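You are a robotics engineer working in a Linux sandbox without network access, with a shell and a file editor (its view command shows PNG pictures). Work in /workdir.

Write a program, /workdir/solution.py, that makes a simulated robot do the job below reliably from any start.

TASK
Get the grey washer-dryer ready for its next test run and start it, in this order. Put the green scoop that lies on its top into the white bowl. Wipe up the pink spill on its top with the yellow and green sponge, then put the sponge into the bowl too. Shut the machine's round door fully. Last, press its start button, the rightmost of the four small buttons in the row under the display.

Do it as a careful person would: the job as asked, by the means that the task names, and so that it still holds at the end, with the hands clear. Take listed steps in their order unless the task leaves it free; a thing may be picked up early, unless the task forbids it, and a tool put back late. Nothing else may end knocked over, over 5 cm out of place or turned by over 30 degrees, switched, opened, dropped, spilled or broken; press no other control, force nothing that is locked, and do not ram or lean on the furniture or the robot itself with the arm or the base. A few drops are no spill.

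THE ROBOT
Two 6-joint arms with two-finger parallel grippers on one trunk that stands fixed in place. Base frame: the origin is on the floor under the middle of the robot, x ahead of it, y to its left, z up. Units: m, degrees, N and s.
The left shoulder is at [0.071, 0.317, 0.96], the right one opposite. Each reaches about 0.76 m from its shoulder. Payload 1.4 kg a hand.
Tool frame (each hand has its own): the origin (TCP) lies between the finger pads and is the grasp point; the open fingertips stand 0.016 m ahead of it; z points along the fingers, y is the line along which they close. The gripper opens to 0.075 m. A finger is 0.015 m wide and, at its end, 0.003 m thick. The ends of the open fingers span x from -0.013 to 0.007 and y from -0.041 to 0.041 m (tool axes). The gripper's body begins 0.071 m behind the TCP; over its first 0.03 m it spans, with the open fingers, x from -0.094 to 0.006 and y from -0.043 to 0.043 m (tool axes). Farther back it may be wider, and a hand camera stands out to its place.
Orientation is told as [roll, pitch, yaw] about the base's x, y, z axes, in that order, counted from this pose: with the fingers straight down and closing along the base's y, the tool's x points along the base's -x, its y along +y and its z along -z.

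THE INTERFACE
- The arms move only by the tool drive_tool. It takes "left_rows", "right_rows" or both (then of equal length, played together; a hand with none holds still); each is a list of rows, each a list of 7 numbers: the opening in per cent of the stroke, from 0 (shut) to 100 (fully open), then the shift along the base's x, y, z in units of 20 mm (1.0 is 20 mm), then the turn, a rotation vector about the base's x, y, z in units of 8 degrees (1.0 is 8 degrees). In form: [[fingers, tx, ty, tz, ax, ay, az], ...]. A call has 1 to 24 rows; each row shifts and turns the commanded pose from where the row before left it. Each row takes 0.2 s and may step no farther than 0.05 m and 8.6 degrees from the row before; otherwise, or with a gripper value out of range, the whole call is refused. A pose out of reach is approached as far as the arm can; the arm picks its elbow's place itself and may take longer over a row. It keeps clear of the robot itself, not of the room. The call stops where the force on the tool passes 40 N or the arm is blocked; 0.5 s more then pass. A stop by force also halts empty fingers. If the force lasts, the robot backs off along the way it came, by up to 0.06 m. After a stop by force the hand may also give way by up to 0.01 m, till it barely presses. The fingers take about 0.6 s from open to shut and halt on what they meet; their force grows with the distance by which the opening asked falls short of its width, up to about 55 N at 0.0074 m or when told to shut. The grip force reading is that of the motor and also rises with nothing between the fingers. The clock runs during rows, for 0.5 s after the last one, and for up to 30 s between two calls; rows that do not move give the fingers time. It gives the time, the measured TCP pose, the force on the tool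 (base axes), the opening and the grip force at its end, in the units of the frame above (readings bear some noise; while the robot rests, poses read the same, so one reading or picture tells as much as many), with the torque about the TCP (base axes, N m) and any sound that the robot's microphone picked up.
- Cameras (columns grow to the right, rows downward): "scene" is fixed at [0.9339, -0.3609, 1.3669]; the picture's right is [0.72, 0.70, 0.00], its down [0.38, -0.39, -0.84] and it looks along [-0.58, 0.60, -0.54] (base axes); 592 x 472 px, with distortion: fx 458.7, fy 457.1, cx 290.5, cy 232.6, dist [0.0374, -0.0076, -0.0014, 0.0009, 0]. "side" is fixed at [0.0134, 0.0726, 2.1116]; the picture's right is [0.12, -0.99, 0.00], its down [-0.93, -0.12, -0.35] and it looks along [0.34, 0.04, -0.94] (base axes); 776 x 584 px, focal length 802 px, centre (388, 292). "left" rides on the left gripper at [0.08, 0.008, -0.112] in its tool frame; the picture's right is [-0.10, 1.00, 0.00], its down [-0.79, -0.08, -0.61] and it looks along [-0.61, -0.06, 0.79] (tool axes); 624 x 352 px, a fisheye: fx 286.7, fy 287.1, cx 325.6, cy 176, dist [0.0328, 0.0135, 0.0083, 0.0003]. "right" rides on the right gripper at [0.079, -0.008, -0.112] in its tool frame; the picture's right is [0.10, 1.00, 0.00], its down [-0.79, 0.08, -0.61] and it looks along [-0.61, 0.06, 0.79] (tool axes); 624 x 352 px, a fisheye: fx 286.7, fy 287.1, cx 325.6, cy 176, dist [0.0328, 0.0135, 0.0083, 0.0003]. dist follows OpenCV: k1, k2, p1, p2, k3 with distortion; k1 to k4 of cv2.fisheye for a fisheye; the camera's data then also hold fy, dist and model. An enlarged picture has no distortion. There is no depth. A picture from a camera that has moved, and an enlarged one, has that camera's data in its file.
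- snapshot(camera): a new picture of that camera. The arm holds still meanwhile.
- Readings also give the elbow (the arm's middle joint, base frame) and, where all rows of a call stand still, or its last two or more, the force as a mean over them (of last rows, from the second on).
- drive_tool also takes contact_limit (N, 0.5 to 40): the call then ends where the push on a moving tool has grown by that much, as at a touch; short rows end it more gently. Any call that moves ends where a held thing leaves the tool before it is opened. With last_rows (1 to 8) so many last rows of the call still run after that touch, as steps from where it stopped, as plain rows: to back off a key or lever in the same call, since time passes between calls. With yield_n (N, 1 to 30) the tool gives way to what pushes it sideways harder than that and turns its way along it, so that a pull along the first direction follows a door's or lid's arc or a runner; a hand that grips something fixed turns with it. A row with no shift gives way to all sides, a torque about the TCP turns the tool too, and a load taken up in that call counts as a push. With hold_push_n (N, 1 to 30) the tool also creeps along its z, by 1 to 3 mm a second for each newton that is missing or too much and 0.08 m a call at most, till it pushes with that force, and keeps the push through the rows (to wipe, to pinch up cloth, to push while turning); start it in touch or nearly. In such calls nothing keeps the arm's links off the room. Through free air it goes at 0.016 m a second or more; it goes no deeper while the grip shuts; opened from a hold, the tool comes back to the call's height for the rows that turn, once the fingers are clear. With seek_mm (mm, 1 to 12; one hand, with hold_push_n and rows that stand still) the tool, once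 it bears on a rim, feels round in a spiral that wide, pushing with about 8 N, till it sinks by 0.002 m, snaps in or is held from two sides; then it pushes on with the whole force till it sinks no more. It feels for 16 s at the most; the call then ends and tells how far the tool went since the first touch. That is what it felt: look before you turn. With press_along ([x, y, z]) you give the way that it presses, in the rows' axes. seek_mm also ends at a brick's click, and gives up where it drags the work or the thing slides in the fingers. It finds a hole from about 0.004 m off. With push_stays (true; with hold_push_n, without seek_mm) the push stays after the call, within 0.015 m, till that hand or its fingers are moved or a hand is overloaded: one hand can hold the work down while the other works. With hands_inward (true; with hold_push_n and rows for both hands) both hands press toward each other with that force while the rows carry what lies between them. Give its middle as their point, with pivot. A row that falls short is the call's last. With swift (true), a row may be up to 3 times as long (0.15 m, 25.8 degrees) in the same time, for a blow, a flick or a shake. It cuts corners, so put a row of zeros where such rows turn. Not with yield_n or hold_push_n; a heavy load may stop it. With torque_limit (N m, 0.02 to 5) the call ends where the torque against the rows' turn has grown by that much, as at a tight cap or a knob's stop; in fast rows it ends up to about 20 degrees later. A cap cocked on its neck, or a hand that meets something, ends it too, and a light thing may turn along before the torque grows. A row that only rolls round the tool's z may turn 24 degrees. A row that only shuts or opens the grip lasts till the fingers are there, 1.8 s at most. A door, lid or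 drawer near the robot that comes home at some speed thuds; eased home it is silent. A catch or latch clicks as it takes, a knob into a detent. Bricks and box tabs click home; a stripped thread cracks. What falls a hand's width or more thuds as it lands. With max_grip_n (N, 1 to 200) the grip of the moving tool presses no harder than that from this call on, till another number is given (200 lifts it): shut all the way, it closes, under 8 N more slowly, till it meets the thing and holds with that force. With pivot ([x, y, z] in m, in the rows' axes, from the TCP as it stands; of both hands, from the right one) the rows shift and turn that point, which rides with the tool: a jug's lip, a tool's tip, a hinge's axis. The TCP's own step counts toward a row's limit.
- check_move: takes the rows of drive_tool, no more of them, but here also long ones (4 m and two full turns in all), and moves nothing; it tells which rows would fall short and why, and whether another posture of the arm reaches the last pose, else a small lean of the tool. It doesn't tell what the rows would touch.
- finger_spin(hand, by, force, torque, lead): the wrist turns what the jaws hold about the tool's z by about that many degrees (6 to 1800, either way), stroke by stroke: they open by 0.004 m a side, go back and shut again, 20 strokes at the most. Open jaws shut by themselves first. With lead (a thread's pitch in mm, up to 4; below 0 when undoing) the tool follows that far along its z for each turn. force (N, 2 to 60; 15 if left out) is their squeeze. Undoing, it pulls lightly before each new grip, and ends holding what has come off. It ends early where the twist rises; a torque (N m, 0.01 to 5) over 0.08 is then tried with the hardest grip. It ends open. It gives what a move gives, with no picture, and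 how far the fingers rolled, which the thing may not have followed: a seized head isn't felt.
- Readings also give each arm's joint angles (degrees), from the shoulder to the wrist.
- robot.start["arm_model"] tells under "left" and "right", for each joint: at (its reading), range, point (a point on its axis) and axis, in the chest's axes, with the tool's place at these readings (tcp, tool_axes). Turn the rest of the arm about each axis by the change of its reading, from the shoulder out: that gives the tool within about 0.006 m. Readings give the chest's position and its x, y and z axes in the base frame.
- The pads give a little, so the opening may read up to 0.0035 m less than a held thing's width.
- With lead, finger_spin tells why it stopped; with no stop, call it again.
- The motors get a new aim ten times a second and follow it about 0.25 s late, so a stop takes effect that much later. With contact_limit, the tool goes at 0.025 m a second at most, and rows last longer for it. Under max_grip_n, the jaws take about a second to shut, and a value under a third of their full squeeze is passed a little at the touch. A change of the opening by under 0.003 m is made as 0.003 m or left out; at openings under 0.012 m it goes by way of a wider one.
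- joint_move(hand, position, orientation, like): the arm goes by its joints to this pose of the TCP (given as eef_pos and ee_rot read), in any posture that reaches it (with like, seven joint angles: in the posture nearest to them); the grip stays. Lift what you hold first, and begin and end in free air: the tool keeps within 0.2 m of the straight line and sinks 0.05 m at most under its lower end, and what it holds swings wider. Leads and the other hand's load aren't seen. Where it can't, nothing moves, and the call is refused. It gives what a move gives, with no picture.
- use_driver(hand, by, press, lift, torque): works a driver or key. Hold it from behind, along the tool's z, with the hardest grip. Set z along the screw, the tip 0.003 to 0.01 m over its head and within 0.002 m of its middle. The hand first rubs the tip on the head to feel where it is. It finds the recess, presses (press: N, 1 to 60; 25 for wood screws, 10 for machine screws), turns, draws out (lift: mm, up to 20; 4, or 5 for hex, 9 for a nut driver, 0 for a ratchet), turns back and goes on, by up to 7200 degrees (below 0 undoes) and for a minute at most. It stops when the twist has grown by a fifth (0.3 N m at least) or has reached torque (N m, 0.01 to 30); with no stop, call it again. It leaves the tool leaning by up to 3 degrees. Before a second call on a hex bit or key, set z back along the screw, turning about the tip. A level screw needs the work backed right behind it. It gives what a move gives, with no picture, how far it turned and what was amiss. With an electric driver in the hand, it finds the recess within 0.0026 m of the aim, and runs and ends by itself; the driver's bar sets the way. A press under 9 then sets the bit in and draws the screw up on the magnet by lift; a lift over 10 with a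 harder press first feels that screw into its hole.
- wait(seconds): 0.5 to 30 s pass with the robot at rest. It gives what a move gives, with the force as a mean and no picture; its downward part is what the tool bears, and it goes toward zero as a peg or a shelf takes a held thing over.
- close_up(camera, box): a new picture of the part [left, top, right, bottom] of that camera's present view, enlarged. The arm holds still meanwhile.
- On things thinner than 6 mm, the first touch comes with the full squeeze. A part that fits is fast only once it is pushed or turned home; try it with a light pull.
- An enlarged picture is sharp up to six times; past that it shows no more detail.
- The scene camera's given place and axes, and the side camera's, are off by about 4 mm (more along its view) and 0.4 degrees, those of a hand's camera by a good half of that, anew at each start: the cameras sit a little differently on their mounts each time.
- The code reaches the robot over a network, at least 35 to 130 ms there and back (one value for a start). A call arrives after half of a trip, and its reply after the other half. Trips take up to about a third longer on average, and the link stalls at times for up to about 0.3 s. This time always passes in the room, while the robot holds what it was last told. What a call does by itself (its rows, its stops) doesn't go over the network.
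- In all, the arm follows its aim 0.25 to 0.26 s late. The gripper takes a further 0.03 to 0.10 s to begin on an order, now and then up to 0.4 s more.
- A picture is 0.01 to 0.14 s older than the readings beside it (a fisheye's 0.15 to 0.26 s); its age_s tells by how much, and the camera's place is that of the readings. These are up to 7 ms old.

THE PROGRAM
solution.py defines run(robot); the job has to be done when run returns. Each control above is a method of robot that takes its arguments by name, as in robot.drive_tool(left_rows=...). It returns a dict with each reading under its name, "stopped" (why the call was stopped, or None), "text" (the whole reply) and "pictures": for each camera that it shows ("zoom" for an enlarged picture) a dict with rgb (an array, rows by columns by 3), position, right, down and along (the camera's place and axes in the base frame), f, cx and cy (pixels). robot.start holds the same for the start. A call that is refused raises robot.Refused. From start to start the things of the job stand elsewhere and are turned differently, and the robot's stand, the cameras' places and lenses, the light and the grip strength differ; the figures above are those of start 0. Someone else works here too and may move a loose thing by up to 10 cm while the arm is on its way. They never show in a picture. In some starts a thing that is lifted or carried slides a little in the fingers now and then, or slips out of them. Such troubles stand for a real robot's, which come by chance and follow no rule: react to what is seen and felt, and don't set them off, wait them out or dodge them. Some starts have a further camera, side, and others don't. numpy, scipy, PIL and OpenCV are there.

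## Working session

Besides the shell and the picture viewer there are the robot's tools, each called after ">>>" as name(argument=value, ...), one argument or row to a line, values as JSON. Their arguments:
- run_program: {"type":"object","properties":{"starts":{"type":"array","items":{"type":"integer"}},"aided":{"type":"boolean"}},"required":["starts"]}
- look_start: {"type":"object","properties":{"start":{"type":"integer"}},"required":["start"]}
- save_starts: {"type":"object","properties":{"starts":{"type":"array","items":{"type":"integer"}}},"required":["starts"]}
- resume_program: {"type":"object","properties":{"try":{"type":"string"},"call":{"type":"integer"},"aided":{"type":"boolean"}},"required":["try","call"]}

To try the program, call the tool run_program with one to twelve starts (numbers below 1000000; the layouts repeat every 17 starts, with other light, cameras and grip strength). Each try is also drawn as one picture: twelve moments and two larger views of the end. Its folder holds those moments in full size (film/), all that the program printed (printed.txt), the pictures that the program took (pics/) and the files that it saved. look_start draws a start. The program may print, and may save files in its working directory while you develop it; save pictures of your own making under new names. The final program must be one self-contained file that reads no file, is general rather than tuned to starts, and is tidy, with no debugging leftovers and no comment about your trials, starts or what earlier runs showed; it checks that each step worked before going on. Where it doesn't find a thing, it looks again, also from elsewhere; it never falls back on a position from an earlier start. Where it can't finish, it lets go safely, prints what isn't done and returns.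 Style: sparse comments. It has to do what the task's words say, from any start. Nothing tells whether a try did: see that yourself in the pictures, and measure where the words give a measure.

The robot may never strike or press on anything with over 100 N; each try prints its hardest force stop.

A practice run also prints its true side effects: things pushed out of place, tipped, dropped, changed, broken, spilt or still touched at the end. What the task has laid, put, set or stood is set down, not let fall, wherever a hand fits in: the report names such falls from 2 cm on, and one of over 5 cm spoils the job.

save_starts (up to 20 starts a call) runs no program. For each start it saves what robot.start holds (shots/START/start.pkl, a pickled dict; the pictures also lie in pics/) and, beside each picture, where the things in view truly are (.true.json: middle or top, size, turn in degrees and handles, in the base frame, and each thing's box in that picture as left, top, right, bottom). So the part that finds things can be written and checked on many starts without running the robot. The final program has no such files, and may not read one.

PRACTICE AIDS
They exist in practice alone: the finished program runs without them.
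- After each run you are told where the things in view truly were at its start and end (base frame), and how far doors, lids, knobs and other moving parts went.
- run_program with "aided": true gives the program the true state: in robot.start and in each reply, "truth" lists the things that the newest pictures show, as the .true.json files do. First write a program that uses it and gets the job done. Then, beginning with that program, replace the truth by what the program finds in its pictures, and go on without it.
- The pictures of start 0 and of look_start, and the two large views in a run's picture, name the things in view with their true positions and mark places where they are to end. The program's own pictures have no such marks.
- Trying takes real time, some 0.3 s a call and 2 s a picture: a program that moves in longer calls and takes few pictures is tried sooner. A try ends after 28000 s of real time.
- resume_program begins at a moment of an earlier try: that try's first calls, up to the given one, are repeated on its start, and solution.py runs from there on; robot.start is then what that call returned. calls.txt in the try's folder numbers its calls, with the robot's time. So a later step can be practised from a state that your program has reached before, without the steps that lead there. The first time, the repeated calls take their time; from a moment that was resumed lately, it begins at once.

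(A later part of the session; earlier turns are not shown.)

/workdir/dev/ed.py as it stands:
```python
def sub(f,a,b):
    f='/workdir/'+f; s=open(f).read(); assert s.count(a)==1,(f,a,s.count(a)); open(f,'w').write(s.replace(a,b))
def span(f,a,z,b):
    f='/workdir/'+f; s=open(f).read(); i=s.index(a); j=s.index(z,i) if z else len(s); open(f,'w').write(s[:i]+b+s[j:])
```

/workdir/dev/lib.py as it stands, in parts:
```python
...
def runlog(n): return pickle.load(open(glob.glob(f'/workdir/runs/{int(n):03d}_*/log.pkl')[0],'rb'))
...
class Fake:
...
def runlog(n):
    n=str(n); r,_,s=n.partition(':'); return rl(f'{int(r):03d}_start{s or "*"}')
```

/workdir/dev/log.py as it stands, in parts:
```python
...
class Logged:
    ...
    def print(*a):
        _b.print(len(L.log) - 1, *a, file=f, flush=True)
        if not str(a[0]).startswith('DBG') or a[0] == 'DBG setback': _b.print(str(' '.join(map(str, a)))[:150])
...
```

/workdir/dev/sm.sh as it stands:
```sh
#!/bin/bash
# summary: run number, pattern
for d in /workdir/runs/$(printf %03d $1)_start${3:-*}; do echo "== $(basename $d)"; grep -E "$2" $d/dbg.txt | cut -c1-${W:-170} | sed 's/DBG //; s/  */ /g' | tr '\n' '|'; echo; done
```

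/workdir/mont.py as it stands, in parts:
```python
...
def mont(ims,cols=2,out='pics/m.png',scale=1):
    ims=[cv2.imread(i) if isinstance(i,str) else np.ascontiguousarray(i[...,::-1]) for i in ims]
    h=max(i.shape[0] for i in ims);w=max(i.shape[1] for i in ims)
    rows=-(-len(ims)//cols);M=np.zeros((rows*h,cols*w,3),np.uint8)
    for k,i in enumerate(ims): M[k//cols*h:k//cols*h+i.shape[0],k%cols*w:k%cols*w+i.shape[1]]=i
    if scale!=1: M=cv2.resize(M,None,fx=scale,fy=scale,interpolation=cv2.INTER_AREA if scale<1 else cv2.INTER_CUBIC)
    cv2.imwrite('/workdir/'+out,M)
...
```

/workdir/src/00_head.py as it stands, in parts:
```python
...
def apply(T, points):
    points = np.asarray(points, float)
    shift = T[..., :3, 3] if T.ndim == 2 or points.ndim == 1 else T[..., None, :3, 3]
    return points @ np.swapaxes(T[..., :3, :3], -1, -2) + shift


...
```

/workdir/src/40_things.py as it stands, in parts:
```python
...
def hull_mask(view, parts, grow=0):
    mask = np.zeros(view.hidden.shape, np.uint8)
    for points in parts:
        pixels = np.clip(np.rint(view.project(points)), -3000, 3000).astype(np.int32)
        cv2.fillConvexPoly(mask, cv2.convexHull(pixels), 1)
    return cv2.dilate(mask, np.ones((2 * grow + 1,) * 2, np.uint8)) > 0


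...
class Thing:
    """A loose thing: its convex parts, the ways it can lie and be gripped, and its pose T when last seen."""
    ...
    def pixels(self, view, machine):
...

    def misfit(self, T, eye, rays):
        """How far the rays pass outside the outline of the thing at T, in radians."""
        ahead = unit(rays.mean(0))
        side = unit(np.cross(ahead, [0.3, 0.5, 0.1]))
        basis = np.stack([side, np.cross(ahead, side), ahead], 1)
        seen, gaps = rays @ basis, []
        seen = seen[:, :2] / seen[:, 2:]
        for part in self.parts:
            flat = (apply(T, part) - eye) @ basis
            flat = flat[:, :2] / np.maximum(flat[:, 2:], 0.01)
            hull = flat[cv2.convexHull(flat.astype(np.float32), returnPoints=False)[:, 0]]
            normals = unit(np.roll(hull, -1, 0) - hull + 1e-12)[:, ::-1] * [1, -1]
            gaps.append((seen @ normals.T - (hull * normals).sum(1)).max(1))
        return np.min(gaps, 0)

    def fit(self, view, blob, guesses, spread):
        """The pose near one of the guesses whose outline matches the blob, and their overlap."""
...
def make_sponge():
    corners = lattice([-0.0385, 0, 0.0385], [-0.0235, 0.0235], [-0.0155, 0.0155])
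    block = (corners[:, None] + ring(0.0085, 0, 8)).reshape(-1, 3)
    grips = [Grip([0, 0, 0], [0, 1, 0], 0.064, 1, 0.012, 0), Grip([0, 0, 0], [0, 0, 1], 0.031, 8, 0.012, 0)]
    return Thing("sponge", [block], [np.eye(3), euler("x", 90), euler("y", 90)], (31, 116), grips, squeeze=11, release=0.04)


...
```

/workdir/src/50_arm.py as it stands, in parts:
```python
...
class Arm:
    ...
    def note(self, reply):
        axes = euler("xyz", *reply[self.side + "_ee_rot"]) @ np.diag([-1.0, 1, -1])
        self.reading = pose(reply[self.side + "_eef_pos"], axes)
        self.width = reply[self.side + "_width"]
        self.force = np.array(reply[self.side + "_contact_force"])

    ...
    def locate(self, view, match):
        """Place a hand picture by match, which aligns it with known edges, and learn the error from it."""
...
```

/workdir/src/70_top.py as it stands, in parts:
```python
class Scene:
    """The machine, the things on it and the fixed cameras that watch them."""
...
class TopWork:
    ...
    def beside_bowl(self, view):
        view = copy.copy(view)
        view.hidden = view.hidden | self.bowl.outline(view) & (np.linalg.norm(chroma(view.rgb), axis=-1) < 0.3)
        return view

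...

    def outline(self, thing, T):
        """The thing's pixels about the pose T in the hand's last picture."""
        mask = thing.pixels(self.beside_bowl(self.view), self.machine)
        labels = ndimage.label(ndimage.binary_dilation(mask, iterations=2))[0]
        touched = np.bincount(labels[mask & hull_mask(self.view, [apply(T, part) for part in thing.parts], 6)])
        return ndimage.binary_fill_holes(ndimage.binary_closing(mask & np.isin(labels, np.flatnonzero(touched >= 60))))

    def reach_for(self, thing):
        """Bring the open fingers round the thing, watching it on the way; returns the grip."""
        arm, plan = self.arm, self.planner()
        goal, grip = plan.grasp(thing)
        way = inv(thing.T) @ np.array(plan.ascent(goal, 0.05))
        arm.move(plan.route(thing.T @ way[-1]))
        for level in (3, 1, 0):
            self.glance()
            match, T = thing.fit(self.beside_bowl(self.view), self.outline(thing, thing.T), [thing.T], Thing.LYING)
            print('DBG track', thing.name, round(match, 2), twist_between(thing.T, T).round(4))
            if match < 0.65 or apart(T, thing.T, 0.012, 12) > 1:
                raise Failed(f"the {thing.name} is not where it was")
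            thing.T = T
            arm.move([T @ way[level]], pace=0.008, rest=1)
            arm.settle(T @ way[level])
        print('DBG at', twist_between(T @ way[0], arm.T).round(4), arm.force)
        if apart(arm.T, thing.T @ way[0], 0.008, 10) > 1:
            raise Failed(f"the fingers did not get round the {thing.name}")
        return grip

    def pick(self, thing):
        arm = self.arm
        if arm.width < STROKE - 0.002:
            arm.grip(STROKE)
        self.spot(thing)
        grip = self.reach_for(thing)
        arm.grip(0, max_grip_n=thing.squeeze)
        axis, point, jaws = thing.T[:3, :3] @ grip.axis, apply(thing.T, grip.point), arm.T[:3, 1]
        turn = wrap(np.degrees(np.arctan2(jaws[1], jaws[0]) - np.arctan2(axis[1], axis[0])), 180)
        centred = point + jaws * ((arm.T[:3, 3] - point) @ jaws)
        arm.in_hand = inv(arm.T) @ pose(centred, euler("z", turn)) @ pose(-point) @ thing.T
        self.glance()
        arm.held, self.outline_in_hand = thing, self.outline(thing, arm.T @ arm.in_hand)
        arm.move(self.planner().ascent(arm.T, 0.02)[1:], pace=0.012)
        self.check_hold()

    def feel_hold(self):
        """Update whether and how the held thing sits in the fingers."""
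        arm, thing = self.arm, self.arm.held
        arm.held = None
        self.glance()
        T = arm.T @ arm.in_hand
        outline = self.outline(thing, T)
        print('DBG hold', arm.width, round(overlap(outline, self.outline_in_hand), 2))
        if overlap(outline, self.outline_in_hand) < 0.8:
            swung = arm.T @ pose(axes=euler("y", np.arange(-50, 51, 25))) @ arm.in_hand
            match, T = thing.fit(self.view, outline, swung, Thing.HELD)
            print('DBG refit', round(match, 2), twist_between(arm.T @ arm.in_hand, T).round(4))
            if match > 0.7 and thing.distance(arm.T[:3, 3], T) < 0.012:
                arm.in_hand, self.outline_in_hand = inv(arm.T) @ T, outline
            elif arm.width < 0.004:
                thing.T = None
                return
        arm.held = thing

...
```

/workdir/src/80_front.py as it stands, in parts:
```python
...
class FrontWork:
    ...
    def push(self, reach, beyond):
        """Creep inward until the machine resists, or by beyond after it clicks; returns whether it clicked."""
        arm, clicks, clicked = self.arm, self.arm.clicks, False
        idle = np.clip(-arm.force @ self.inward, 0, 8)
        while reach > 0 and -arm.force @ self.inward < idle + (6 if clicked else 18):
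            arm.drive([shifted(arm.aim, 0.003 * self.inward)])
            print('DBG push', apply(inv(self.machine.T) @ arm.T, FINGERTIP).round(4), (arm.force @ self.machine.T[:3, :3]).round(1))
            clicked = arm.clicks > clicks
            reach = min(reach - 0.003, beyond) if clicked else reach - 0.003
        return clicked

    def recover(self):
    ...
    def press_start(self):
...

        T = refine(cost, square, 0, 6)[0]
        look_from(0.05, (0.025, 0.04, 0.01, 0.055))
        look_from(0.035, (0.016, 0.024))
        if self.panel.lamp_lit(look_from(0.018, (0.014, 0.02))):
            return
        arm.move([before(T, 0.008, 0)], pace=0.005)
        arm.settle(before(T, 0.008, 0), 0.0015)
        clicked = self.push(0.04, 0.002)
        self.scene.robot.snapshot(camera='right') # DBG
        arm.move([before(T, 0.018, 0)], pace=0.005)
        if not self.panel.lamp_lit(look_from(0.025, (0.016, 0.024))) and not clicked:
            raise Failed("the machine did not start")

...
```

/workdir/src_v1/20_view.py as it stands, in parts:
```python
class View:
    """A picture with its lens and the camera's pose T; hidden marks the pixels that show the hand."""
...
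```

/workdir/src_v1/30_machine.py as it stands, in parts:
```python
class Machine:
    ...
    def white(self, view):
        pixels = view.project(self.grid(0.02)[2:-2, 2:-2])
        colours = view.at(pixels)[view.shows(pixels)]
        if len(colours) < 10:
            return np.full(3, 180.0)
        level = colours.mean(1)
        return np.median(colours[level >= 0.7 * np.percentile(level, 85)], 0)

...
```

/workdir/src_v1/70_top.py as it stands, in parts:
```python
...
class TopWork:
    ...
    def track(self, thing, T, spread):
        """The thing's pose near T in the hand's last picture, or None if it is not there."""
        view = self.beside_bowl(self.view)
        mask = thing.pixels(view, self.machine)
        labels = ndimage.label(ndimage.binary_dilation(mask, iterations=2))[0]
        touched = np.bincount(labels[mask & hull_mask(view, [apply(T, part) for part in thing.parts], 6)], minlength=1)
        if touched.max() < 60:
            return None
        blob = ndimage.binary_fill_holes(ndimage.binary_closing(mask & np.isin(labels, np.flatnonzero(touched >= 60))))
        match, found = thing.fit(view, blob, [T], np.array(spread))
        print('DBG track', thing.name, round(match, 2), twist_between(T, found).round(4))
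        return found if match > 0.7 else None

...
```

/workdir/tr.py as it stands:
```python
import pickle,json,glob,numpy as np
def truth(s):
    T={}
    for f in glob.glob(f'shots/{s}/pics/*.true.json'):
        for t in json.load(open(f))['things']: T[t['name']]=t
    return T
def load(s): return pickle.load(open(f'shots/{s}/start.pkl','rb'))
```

>>> run_program(
  starts=[2,3,4,5,6,7],
)

```text
start 2: the program ran to its end; ended at 248 s after 146 calls; force stops 0; side effects: none; picture: runs/008_start2/film.png
truly, at the start (base frame, m): powder scoop middle [0.651, 0.51, 0.866], turned -45.0 degrees; weighing bowl middle [0.626, 0.337, 0.902], turned -45.0 degrees; sponge middle [0.393, 0.528, 0.868]; grey washer-dryer door middle [0.338, 0.228, 0.552], turned to 25.0 degrees (shut 0.0, open 135.0); grey washer-dryer start button middle [0.44, 0.249, 0.784], slid to -0.0 (shut 0.0, open 0.002); grey washer-dryer power button middle [0.28, 0.408, 0.817], slid to -0.0 (shut 0.0, open 0.002); grey washer-dryer program dial middle [0.312, 0.363, 0.797], turned to 45.0 degrees (shut 0.0, open 315.0); grey washer-dryer delay button middle [0.367, 0.321, 0.784], slid to -0.0 (shut 0.0, open 0.002); grey washer-dryer rinse plus button middle [0.392, 0.297, 0.784], slid to -0.0 (shut 0.0, open 0.002); masking tape strip middle [0.401, 0.289, 0.831], turned -45.0 degrees; grey washer-dryer prewash button middle [0.416, 0.273, 0.784], slid to -0.0 (shut 0.0, open 0.002); slim washer temperature dial middle [-0.149, 0.881, 0.762], turned to 30.0 degrees (shut -90.0, open 90.0)
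truly, at the end (base frame, m): powder scoop middle [0.621, 0.344, 0.864], turned -26.0 degrees; weighing bowl middle [0.626, 0.337, 0.902], turned -45.0 degrees; sponge middle [0.638, 0.337, 0.889]; grey washer-dryer door middle [0.41, 0.281, 0.552], turned to -0.0 degrees (shut 0.0, open 135.0); grey washer-dryer start button middle [0.44, 0.249, 0.784], slid to -0.0 (shut 0.0, open 0.002); grey washer-dryer power button middle [0.28, 0.408, 0.817], slid to -0.0 (shut 0.0, open 0.002); grey washer-dryer program dial middle [0.312, 0.363, 0.797], turned to 45.0 degrees (shut 0.0, open 315.0); grey washer-dryer delay button middle [0.367, 0.321, 0.784], slid to -0.0 (shut 0.0, open 0.002); masking tape strip middle [0.401, 0.289, 0.831], turned -45.0 degrees; grey washer-dryer rinse plus button middle [0.392, 0.297, 0.784], slid to -0.0 (shut 0.0, open 0.002)
truly, parts that move: grey washer-dryer door turns from 0 (shut) to 135 (open) degrees: 25 at the start, -0 to 25 on the way, -0 at the end; grey washer-dryer start button slides from 0 (shut) to 2 (open) mm: -0 at the start, -0 to 2 on the way, -0 at the end; grey washer-dryer power button slides from 0 (shut) to 2 (open) mm: -0 at the start, -0 to -0 on the way, -0 at the end; grey washer-dryer program dial turns from 0 (shut) to 315 (open) degrees: 45 at the start, 45 to 45 on the way, 45 at the end; grey washer-dryer delay button slides from 0 (shut) to 2 (open) mm: -0 at the start, -0 to -0 on the way, -0 at the end; grey washer-dryer rinse plus button slides from 0 (shut) to 2 (open) mm: -0 at the start, -0 to -0 on the way, -0 at the end; grey washer-dryer prewash button slides from 0 (shut) to 2 (open) mm: -0 at the start, -0 to -0 on the way, -0 at the end; slim washer temperature dial turns from -90 (shut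) to 90 (open) degrees: 30 at the start, 30 to 30 on the way, 30 at the end

start 3: the program ran to its end; ended at 265 s after 145 calls; force stops 0; side effects: none; picture: runs/008_start3/film.png
truly, at the start (base frame, m): powder scoop middle [0.581, 0.51, 0.866], turned -45.0 degrees; weighing bowl middle [0.556, 0.337, 0.902], turned -45.0 degrees; sponge middle [0.322, 0.528, 0.868]; grey washer-dryer door middle [0.267, 0.228, 0.552], turned to 25.0 degrees (shut 0.0, open 135.0); grey washer-dryer program dial middle [0.241, 0.363, 0.797], turned to 45.0 degrees (shut 0.0, open 315.0)
truly, at the end (base frame, m): powder scoop middle [0.55, 0.341, 0.864], turned 7.0 degrees; weighing bowl middle [0.556, 0.337, 0.902], turned -45.0 degrees; sponge middle [0.565, 0.328, 0.89]; grey washer-dryer door middle [0.339, 0.281, 0.552], turned to -0.0 degrees (shut 0.0, open 135.0); grey washer-dryer start button middle [0.369, 0.249, 0.784], slid to -0.0 (shut 0.0, open 0.002); grey washer-dryer power button middle [0.209, 0.408, 0.817], slid to -0.0 (shut 0.0, open 0.002); grey washer-dryer program dial middle [0.241, 0.363, 0.797], turned to 45.0 degrees (shut 0.0, open 315.0); grey washer-dryer delay button middle [0.297, 0.321, 0.784], slid to -0.0 (shut 0.0, open 0.002); masking tape strip middle [0.33, 0.289, 0.831], turned -45.0 degrees
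truly, parts that move: grey washer-dryer door turns from 0 (shut) to 135 (open) degrees: 25 at the start, -0 to 25 on the way, -0 at the end; grey washer-dryer program dial turns from 0 (shut) to 315 (open) degrees: 45 at the start, 45 to 45 on the way, 45 at the end; grey washer-dryer start button slides from 0 (shut) to 2 (open) mm: -0 at the start, -0 to 2 on the way, -0 at the end; grey washer-dryer power button slides from 0 (shut) to 2 (open) mm: -0 at the start, -0 to -0 on the way, -0 at the end; grey washer-dryer spin dial turns from -90 (shut) to 90 (open) degrees: 30 at the start, 30 to 30 on the way, 30 at the end; grey washer-dryer drum light button slides from 0 (shut) to 2 (open) mm: -0 at the start, -0 to -0 on the way, -0 at the end; grey washer-dryer drum turns from 0 (shut) to 360 (open) degrees: 0 at the start, 0 to 1466.2 on the way, 1466.2 at the end; grey washer-dryer delay button slides from 0 (shut) to 2 (open) mm: -0 at the start, -0 to -0 on the way, -0 at the end

start 4: the program ran to its end; ended at 251 s after 143 calls; force stops 0; side effects: none; picture: runs/008_start4/film.png
truly, at the start (base frame, m): powder scoop middle [0.651, 0.51, 0.866], turned -45.0 degrees; weighing bowl middle [0.626, 0.337, 0.902], turned -45.0 degrees; sponge middle [0.393, 0.528, 0.868]; grey washer-dryer door middle [0.338, 0.228, 0.552], turned to 25.0 degrees (shut 0.0, open 135.0); grey washer-dryer start button middle [0.44, 0.249, 0.784], slid to -0.0 (shut 0.0, open 0.002); grey washer-dryer program dial middle [0.312, 0.363, 0.797], turned to 45.0 degrees (shut 0.0, open 315.0); slim washer power button middle [-0.038, 0.781, 0.801], slid to -0.0 (shut 0.0, open 0.002); slim washer rinse plus button middle [-0.062, 0.805,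 0.778], slid to -0.0 (shut 0.0, open 0.002); slim washer no spin button middle [-0.062, 0.805, 0.758], slid to -0.0 (shut 0.0, open 0.002); grey washer-dryer delay button middle [0.367, 0.321, 0.784], slid to -0.0 (shut 0.0, open 0.002); grey washer-dryer rinse plus button middle [0.392, 0.297, 0.784], slid to -0.0 (shut 0.0, open 0.002); masking tape strip middle [0.401, 0.289, 0.831], turned -45.0 degrees; grey washer-dryer prewash button middle [0.416, 0.273, 0.784], slid to -0.0 (shut 0.0, open 0.002); slim washer temperature dial middle [-0.149, 0.881, 0.762], turned to 30.0 degrees (shut -90.0, open 90.0)
truly, at the end (base frame, m): powder scoop middle [0.622, 0.338, 0.864], turned 22.0 degrees; weighing bowl middle [0.629, 0.337, 0.902], turned -46.0 degrees; sponge middle [0.64, 0.342, 0.889]; grey washer-dryer door middle [0.41, 0.281, 0.552], turned to -0.0 degrees (shut 0.0, open 135.0); grey washer-dryer start button middle [0.44, 0.249, 0.784], slid to -0.0 (shut 0.0, open 0.002); grey washer-dryer power button middle [0.28, 0.408, 0.817], slid to -0.0 (shut 0.0, open 0.002); slim washer power button middle [-0.038, 0.781, 0.801], slid to -0.0 (shut 0.0, open 0.002); grey washer-dryer program dial middle [0.312, 0.363, 0.797], turned to 45.0 degrees (shut 0.0, open 315.0); slim washer rinse plus button middle [-0.062, 0.805, 0.778], slid to -0.0 (shut 0.0, open 0.002); slim washer no spin button middle [-0.062, 0.805, 0.758], slid to -0.0 (shut 0.0, open 0.002); grey washer-dryer delay button middle [0.367, 0.321, 0.784], slid to -0.0 (shut 0.0, open 0.002); masking tape strip middle [0.401, 0.289, 0.831], turned -45.0 degrees; grey washer-dryer rinse plus button middle [0.392, 0.297, 0.784], slid to -0.0 (shut 0.0, open 0.002)
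truly, parts that move: grey washer-dryer door turns from 0 (shut) to 135 (open) degrees: 25 at the start, -0 to 25 on the way, -0 at the end; grey washer-dryer start button slides from 0 (shut) to 2 (open) mm: -0 at the start, -0 to 2 on the way, -0 at the end; grey washer-dryer program dial turns from 0 (shut) to 315 (open) degrees: 45 at the start, 45 to 45 on the way, 45 at the end; slim washer power button slides from 0 (shut) to 2 (open) mm: -0 at the start, -0 to -0 on the way, -0 at the end; slim washer rinse plus button slides from 0 (shut) to 2 (open) mm: -0 at the start, -0 to -0 on the way, -0 at the end; slim washer no spin button slides from 0 (shut) to 2 (open) mm: -0 at the start, -0 to -0 on the way, -0 at the end; grey washer-dryer delay button slides from 0 (shut) to 2 (open) mm: -0 at the start, -0 to -0 on the way, -0 at the end; grey washer-dryer rinse plus button slides from 0 (shut) to 2 (open) mm: -0 at the start, -0 to -0 on the way, -0 at the end

start 5: the program ran to its end; ended at 244 s after 146 calls; force stops 0; side effects: none; picture: runs/008_start5/film.png
truly, at the start (base frame, m): powder scoop middle [0.581, 0.51, 0.866], turned -45.0 degrees; weighing bowl middle [0.556, 0.337, 0.902], turned -45.0 degrees; sponge middle [0.322, 0.528, 0.868]; grey washer-dryer door middle [0.267, 0.228, 0.552], turned to 25.0 degrees (shut 0.0, open 135.0); grey washer-dryer program dial middle [0.241, 0.363, 0.797], turned to 45.0 degrees (shut 0.0, open 315.0); masking tape strip middle [0.33, 0.289, 0.831], turned -45.0 degrees
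truly, at the end (base frame, m): powder scoop middle [0.552, 0.34, 0.864], turned 15.0 degrees; weighing bowl middle [0.556, 0.337, 0.902], turned -45.0 degrees; sponge middle [0.568, 0.333, 0.89]; grey washer-dryer door middle [0.339, 0.281, 0.552], turned to -0.0 degrees (shut 0.0, open 135.0); grey washer-dryer start button middle [0.369, 0.249, 0.784], slid to -0.0 (shut 0.0, open 0.002); grey washer-dryer power button middle [0.209, 0.408, 0.817], slid to -0.0 (shut 0.0, open 0.002); grey washer-dryer program dial middle [0.241, 0.363, 0.797], turned to 45.0 degrees (shut 0.0, open 315.0); grey washer-dryer delay button middle [0.297, 0.321, 0.784], slid to -0.0 (shut 0.0, open 0.002); masking tape strip middle [0.33, 0.289, 0.831], turned -45.0 degrees; grey washer-dryer rinse plus button middle [0.321, 0.297, 0.784], slid to -0.0 (shut 0.0, open 0.002); grey washer-dryer prewash button middle [0.345, 0.273, 0.784], slid to -0.0 (shut 0.0, open 0.002)
truly, parts that move: grey washer-dryer door turns from 0 (shut) to 135 (open) degrees: 25 at the start, -0 to 25 on the way, -0 at the end; grey washer-dryer program dial turns from 0 (shut) to 315 (open) degrees: 45 at the start, 45 to 45 on the way, 45 at the end; grey washer-dryer start button slides from 0 (shut) to 2 (open) mm: -0 at the start, -0 to 2 on the way, -0 at the end; grey washer-dryer delay button slides from 0 (shut) to 2 (open) mm: -0 at the start, -0 to -0 on the way, -0 at the end; grey washer-dryer spin dial turns from -90 (shut) to 90 (open) degrees: 30 at the start, 30 to 30 on the way, 30 at the end; grey washer-dryer drum light button slides from 0 (shut) to 2 (open) mm: -0 at the start, -0 to -0 on the way, -0 at the end; grey washer-dryer drum turns from 0 (shut) to 360 (open) degrees: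 0 at the start, 0 to 1457.6 on the way, 1457.6 at the end; grey washer-dryer power button slides from 0 (shut) to 2 (open) mm: -0 at the start, -0 to -0 on the way, -0 at the end

start 6: the program ran to its end; ended at 259 s after 149 calls; force stops 0; side effects: none; picture: runs/008_start6/film.png
truly, at the start (base frame, m): powder scoop middle [0.581, 0.51, 0.866], turned -45.0 degrees; weighing bowl middle [0.556, 0.337, 0.902], turned -45.0 degrees; sponge middle [0.322, 0.528, 0.868]; grey washer-dryer door middle [0.267, 0.228, 0.552], turned to 25.0 degrees (shut 0.0, open 135.0); grey washer-dryer start button middle [0.369, 0.249, 0.784], slid to -0.0 (shut 0.0, open 0.002); grey washer-dryer power button middle [0.209, 0.408, 0.817], slid to -0.0 (shut 0.0, open 0.002); grey washer-dryer program dial middle [0.241, 0.363, 0.797], turned to 45.0 degrees (shut 0.0, open 315.0); grey washer-dryer delay button middle [0.297, 0.321, 0.784], slid to -0.0 (shut 0.0, open 0.002); grey washer-dryer rinse plus button middle [0.321, 0.297, 0.784], slid to -0.0 (shut 0.0, open 0.002); masking tape strip middle [0.33, 0.289, 0.831], turned -45.0 degrees; grey washer-dryer prewash button middle [0.345, 0.273, 0.784], slid to -0.0 (shut 0.0, open 0.002)
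truly, at the end (base frame, m): powder scoop middle [0.552, 0.34, 0.864], turned 14.0 degrees; weighing bowl middle [0.556, 0.337, 0.902], turned -45.0 degrees; sponge middle [0.566, 0.327, 0.891]; grey washer-dryer door middle [0.339, 0.281, 0.552], turned to -0.0 degrees (shut 0.0, open 135.0); grey washer-dryer start button middle [0.369, 0.249, 0.784], slid to -0.0 (shut 0.0, open 0.002); grey washer-dryer power button middle [0.209, 0.408, 0.817], slid to -0.0 (shut 0.0, open 0.002); grey washer-dryer program dial middle [0.241, 0.363, 0.797], turned to 45.0 degrees (shut 0.0, open 315.0); grey washer-dryer delay button middle [0.297, 0.321, 0.784], slid to -0.0 (shut 0.0, open 0.002); masking tape strip middle [0.33, 0.289, 0.831], turned -45.0 degrees; grey washer-dryer rinse plus button middle [0.321, 0.297, 0.784], slid to -0.0 (shut 0.0, open 0.002); grey washer-dryer prewash button middle [0.345, 0.273, 0.784], slid to -0.0 (shut 0.0, open 0.002)
truly, parts that move: grey washer-dryer door turns from 0 (shut) to 135 (open) degrees: 25 at the start, -0 to 25 on the way, -0 at the end; grey washer-dryer start button slides from 0 (shut) to 2 (open) mm: -0 at the start, -0 to 2 on the way, -0 at the end; grey washer-dryer power button slides from 0 (shut) to 2 (open) mm: -0 at the start, -0 to -0 on the way, -0 at the end; grey washer-dryer program dial turns from 0 (shut) to 315 (open) degrees: 45 at the start, 45 to 45 on the way, 45 at the end; grey washer-dryer delay button slides from 0 (shut) to 2 (open) mm: -0 at the start, -0 to -0 on the way, -0 at the end; grey washer-dryer rinse plus button slides from 0 (shut) to 2 (open) mm: -0 at the start, -0 to -0 on the way, -0 at the end; grey washer-dryer prewash button slides from 0 (shut) to 2 (open) mm: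 -0 at the start, -0 to -0 on the way, -0 at the end; slim washer power button slides from 0 (shut) to 2 (open) mm: -0 at the start, -0 to -0 on the way, -0 at the end

start 7: the program ran to its end; ended at 264 s after 152 calls; force stops 0; side effects: none; picture: runs/008_start7/film.png
truly, at the start (base frame, m): powder scoop middle [0.581, 0.51, 0.866], turned -45.0 degrees; weighing bowl middle [0.556, 0.337, 0.902], turned -45.0 degrees; sponge middle [0.322, 0.528, 0.868]; grey washer-dryer door middle [0.267, 0.228, 0.552], turned to 25.0 degrees (shut 0.0, open 135.0); grey washer-dryer start button middle [0.369, 0.249, 0.784], slid to -0.0 (shut 0.0, open 0.002); grey washer-dryer program dial middle [0.241, 0.363, 0.797], turned to 45.0 degrees (shut 0.0, open 315.0); grey washer-dryer delay button middle [0.297, 0.321, 0.784], slid to -0.0 (shut 0.0, open 0.002); masking tape strip middle [0.33, 0.289, 0.831], turned -45.0 degrees; grey washer-dryer prewash button middle [0.345, 0.273, 0.784], slid to -0.0 (shut 0.0, open 0.002)
truly, at the end (base frame, m): powder scoop middle [0.553, 0.34, 0.864], turned 8.0 degrees; weighing bowl middle [0.556, 0.337, 0.902], turned -45.0 degrees; sponge middle [0.565, 0.328, 0.891]; grey washer-dryer door middle [0.339, 0.281, 0.552], turned to -0.0 degrees (shut 0.0, open 135.0); grey washer-dryer start button middle [0.369, 0.249, 0.784], slid to -0.0 (shut 0.0, open 0.002); grey washer-dryer power button middle [0.209, 0.408, 0.817], slid to -0.0 (shut 0.0, open 0.002); grey washer-dryer program dial middle [0.241, 0.363, 0.797], turned to 45.0 degrees (shut 0.0, open 315.0); grey washer-dryer delay button middle [0.297, 0.321, 0.784], slid to -0.0 (shut 0.0, open 0.002); masking tape strip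 middle [0.33, 0.289, 0.831], turned -45.0 degrees; grey washer-dryer prewash button middle [0.345, 0.273, 0.784], slid to -0.0 (shut 0.0, open 0.002)
truly, parts that move: grey washer-dryer door turns from 0 (shut) to 135 (open) degrees: 25 at the start, -0 to 25 on the way, -0 at the end; grey washer-dryer start button slides from 0 (shut) to 2 (open) mm: -0 at the start, -0 to 2 on the way, -0 at the end; grey washer-dryer program dial turns from 0 (shut) to 315 (open) degrees: 45 at the start, 45 to 45 on the way, 45 at the end; grey washer-dryer delay button slides from 0 (shut) to 2 (open) mm: -0 at the start, -0 to -0 on the way, -0 at the end; grey washer-dryer prewash button slides from 0 (shut) to 2 (open) mm: -0 at the start, -0 to -0 on the way, -0 at the end; grey washer-dryer power button slides from 0 (shut) to 2 (open) mm: -0 at the start, -0 to -0 on the way, -0 at the end; slim washer power button slides from 0 (shut) to 2 (open) mm: -0 at the start, -0 to -0 on the way, -0 at the end; grey washer-dryer rinse plus button slides from 0 (shut) to 2 (open) mm: -0 at the start, -0 to -0 on the way, -0 at the end
```

```bash
cd /workdir; dev/sm.sh 8 'placed|lamp|refit|hold|door|heard|setback|panel False|spot' | sed 's/\[\[[^|]*\]\]//g'; python3 - <<'EOF'
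import sys; sys.path[:0]=['dev']
from lib import *
ims=[]
for s in range(2,8):
    L=runlog(f'8:{s}'); d=open(f'runs/008_start{s}/dbg.txt').read().splitlines()
    n=[int(l.split()[0]) for l in d if 'DBG spill' in l]
    ims+= [L[n[-1]-2][2]['pictures']['left']['rgb']]
mont(ims,3,scale=0.85)
EOF
```

```text
== 008_start2
8 spot scoop 0.95 |29 hold 0.0152 0.99|34 hold 0.0152 0.99|39 placed [ 0.001 0. 0.0029 0.0005 -0.0025 0.0024] [ 3.4 -0.9 1.4] [0.6192 0.3422 0.8834]|53 spot sponge 0.98 |68 hold 0.0437 0.9|82 hold 0.0437 0.86|92 hold 0.0437 0.9|97 placed [ 0.0078 0.001 0.0062 0.0036 -0.0345 0.0001] [-2.9 -0.2 1.1] [0.6384 0.3353 0.8947]|107 door 23.0 100.0 [38.2 29.1 31.6 34.1 37.1 38.2 41.5 40.7]|115 !! {'heard': 'click'}|132 lamp True 74.18191 65.78627|138 !! {'heard': 'click'}|143 lamp True 245.08755 75.3606|
== 008_start3
8 spot scoop 0.94 |21 hold 0.0154 0.99|27 hold 0.0154 0.97|32 placed [ 0.0003 0.0004 -0.0008 0.0029 -0.006 0.0001] [-0.8 -0.3 1. ] [0.5475 0.336 0.8758]|46 spot sponge 0.97 |61 hold 0.0406 0.85|73 hold 0.0405 0.82|84 hold 0.0405 0.71|84 refit 0.79 [-0.0028 0.0019 -0.0031 0.1597 0.1087 0.1072]|90 placed [ 0.0052 0.001 0.0093 0.0009 -0.0268 -0.0024] [ 0.4 -0.8 2.3] [0.5654 0.3327 0.8981]|99 door 23.0 110.5 [57.1 76.6 70.8 59.8 57.7 57. 54.6 54.9]|112 !! {'heard': 'click'}|130 lamp True 78.96213 71.26223|136 !! {'heard': 'click'}|142 lamp True 230.75235 70.69919|
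== 008_start4
8 spot scoop 0.95 |23 hold 0.0153 0.99|29 hold 0.0153 0.96|34 placed [ 0.0024 0.0003 0.0061 0.0014 -0.0129 -0.0027] [7.2 0.8 2.1] [0.6192 0.3369 0.8874]|48 spot sponge 0.98 |63 hold 0.0414 0.87|77 hold 0.0414 0.84|88 hold 0.0414 0.88|93 placed [ 0.0058 0.0009 0.0068 0.0031 -0.0286 0.0006] [2.7 0.8 2.7] [0.6386 0.3415 0.8952]|103 door 23.0 102.5 [60.9 66.5 55.6 50.8 47.5 46.7 40. 43.7]|113 !! {'heard': 'click'}|129 lamp True 74.500854 65.9584|135 !! {'heard': 'click'}|140 lamp True 228.66345 75.48988|
== 008_start5
8 spot scoop 0.95 |25 hold 0.0156 1.0|31 hold 0.0154 0.97|36 placed [-0.0009 0.0002 -0.0001 -0.0016 -0.0078 -0.001 ] [-2. -0.6 2.1] [0.5392 0.3371 0.8768]|50 spot sponge 0.98 |65 hold 0.0418 0.87|76 hold 0.0418 0.83|87 hold 0.0418 0.72|87 refit 0.79 [-0.003 0.0021 -0.0037 0.1322 0.1118 0.1092]|93 placed [ 0.0057 0.0008 0.0086 0.0054 -0.0382 0.0045] [-0.2 0. 3.3] [0.5594 0.3349 0.8976]|102 door 24.0 109.8 [27.8 32.1 33.6 36.8 27.2 26. 26.2 26.9]|110 !! {'heard': 'click'}|121 panel False [ 0.0484 -0.0523 -0.0444] [0. 0. 0. 0. 0. 0.]|131 lamp True 83.85682 69.415184|137 !! {'heard': 'click'}|143 lamp True 242.63898 74.40347|
== 008_start6
8 spot scoop 0.95 |24 hold 0.0154 0.99|30 hold 0.0154 0.96|35 placed [-0.0005 0. -0.0021 -0.0005 0.0018 -0.0018] [ 0. -0.2 1.9] [0.5416 0.3399 0.8763]|49 spot sponge 0.98 |64 hold 0.0412 0.87|76 hold 0.0412 0.84|87 hold 0.0412 0.69|87 refit 0.76 [-0.0013 0.0035 -0.0047 0.163 0.0701 0.1257]|93 placed [ 0.0033 0.0002 0.0083 0.0035 -0.0199 -0.0001] [ 0.1 -0.6 1.9] [0.5592 0.3335 0.8971]|102 door 23.0 84.1 [30.9 27. 24.3 24.2 24.5 25.3 36.8 39.1]|114 !! {'heard': 'click'}|131 lamp True 76.52406 67.934525|139 !! {'heard': 'click'}|146 lamp True 219.96893 57.63133|
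== 008_start7
8 spot scoop 0.95 |29 hold 0.0155 0.99|35 hold 0.0154 0.87|40 placed [ 0.0005 0.0001 -0.0007 0.0007 -0.0042 0.002 ] [-0.1 1.2 1.4] [0.5449 0.3364 0.8755]|54 spot sponge 0.98 |69 hold 0.0394 0.86|83 hold 0.0394 0.83|93 hold 0.0394 0.72|93 refit 0.79 [-0.0038 0.0017 -0.0028 0.15 0.1203 0.1022]|99 placed [ 0.0055 0.0001 0.008 0.0027 -0.0326 -0.0024] [1. 1. 2.6] [0.5621 0.3269 0.8967]|108 door 23.0 94.2 [38.3 36.7 41. 37. 37.9 36.4 42.3 44.4]|120 !! {'heard': 'click'}|137 lamp True 78.68446 68.03804|144 !! {'heard': 'click, click'}|149 lamp True 240.4819 73.73322|
```

View /workdir/pics/m.png

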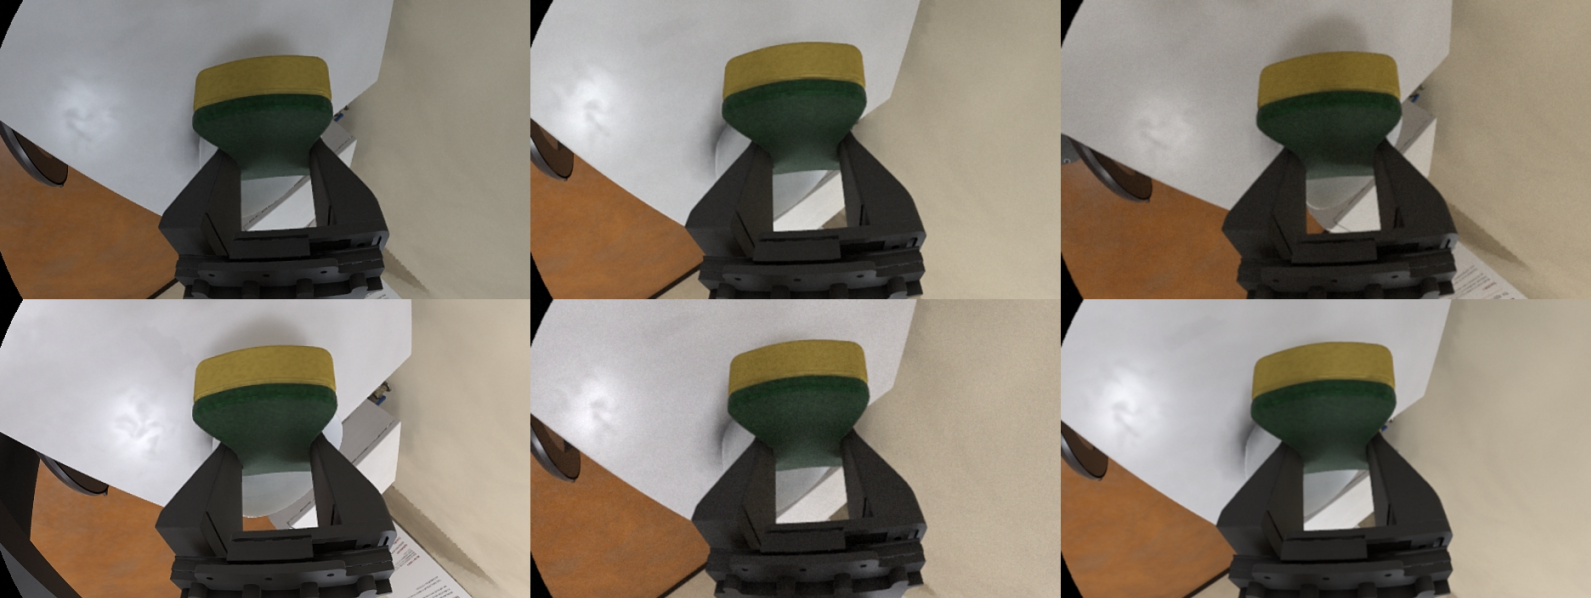

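```bash
cd /workdir && tail -9 runs/008_start7/dbg.txt | cut -c1-120; cat > dev/b4.py <<'EOF'
from lib import *
L=runlog('8:7'); ims=[L[i][2]['pictures']['right']['rgb'] for i in range(137,len(L)) if L[i][1].get('camera')=='right'][-3:]
for s,n in ((7,93),(3,84),(6,87)):
    L=runlog(f'8:{s}'); sc=Scene(Fake(L[0][2])); arm=sc.arms['left']
    for i in range(n+1):
        r=L[i][2]
        if 'left_eef_pos' in r: arm.note(r)
        if i in (1,n): v=arm.locate(View(r['pictures']['left']),sc.machine.align)
    m=make_sponge().pixels(v,sc.machine); im=r['pictures']['left']['rgb'].copy(); print(sc.machine.white(v))
    im[m^ndimage.binary_erosion(m)]=(255,0,0); ims.append(im)
mont(ims,3,scale=0.85)
EOF
python3 dev/b4.py
```

```text
137 DBG panel True [ 0.0477 -0.0214 -0.0542] [-0.004  -0.0006  0.0043 -0.0555 -0.0588  0.0072]
137 DBG lamp True 78.68446 68.03804
141 DBG push [ 0.0476 -0.0076 -0.0678] [ 0.4 -1.3  0.4]
142 DBG push [ 0.0481 -0.0042 -0.0659] [ 0.8 -4.1  2.1]
143 DBG push [ 0.0478 -0.0017 -0.0661] [ 1.5 -5.7  3.5]
144 DBG !! {'heard': 'click, click'}
144 DBG push [ 0.0473 -0.0004 -0.0664] [  1.9 -10.1   3.8]
149 DBG panel True [ 0.0503 -0.0265 -0.0553] [-0.0014 -0.0015  0.0037 -0.0591 -0.0593  0.0059]
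149 DBG lamp True 240.4819 73.73322
[193.2183 190.3973 189.9756]
[172.6729 171.2563 168.1673]
[184.7186 179.3219 177.8423]
```

View /workdir/pics/m.png

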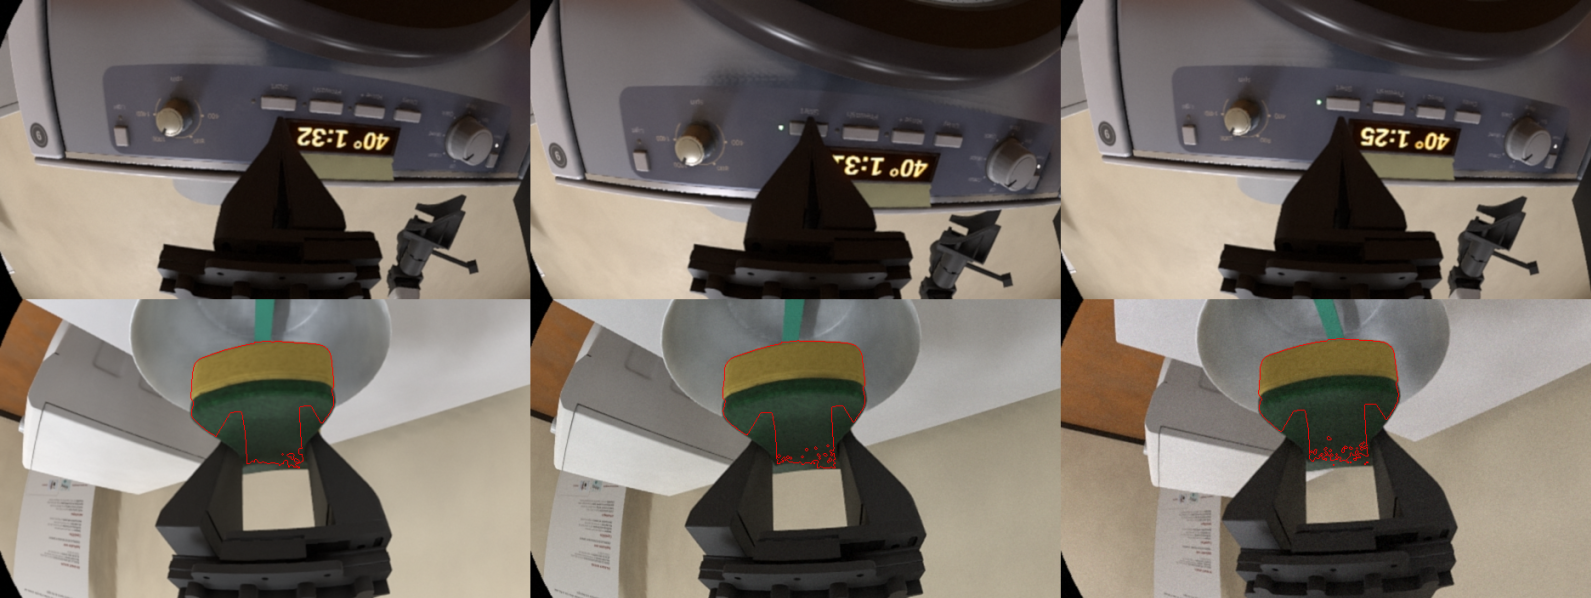

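```bash
cd /workdir/dev && python3 - <<'EOF'
from ed import *
span('src/70_top.py','    def outline(self, thing, T):','    def reach_for','')
sub('src/40_things.py','''    def misfit(self''','''    def outline(self, view, machine, T):
        """Its pixels about the pose T."""
        mask = self.pixels(view, machine)
        labels = ndimage.label(ndimage.binary_dilation(mask, iterations=2))[0]
        touched = np.bincount(labels[mask & hull_mask(view, [apply(T, part) for part in self.parts], 6)])
        return ndimage.binary_fill_holes(ndimage.binary_closing(mask & np.isin(labels, np.flatnonzero(touched >= 60))))

    def misfit(self''')
sub('src/70_top.py','''            match, T = thing.fit(self.beside_bowl(self.view), self.outline(thing, thing.T), [thing.T], Thing.LYING)''','''            view = self.beside_bowl(self.view)
            match, T = thing.fit(view, thing.outline(view, self.machine, thing.T), [thing.T], Thing.LYING)''')
sub('src/70_top.py','self.outline(thing, arm.T @ arm.in_hand)','thing.outline(self.view, self.machine, arm.T @ arm.in_hand)')
sub('src/70_top.py','self.outline(thing, T)','thing.outline(self.view, self.machine, T)')
sub('src/80_front.py',' and not clicked:',':')
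sub('src/80_front.py','clicked = self.push(0.04, 0.002)','self.push(0.04, 0.002)')
sub('src/80_front.py','''; returns whether it clicked."""''','''."""''')
sub('src/80_front.py','''        return clicked
''','')
EOF
cd ..; ./mk.sh 1
```

```text
(no output)
```

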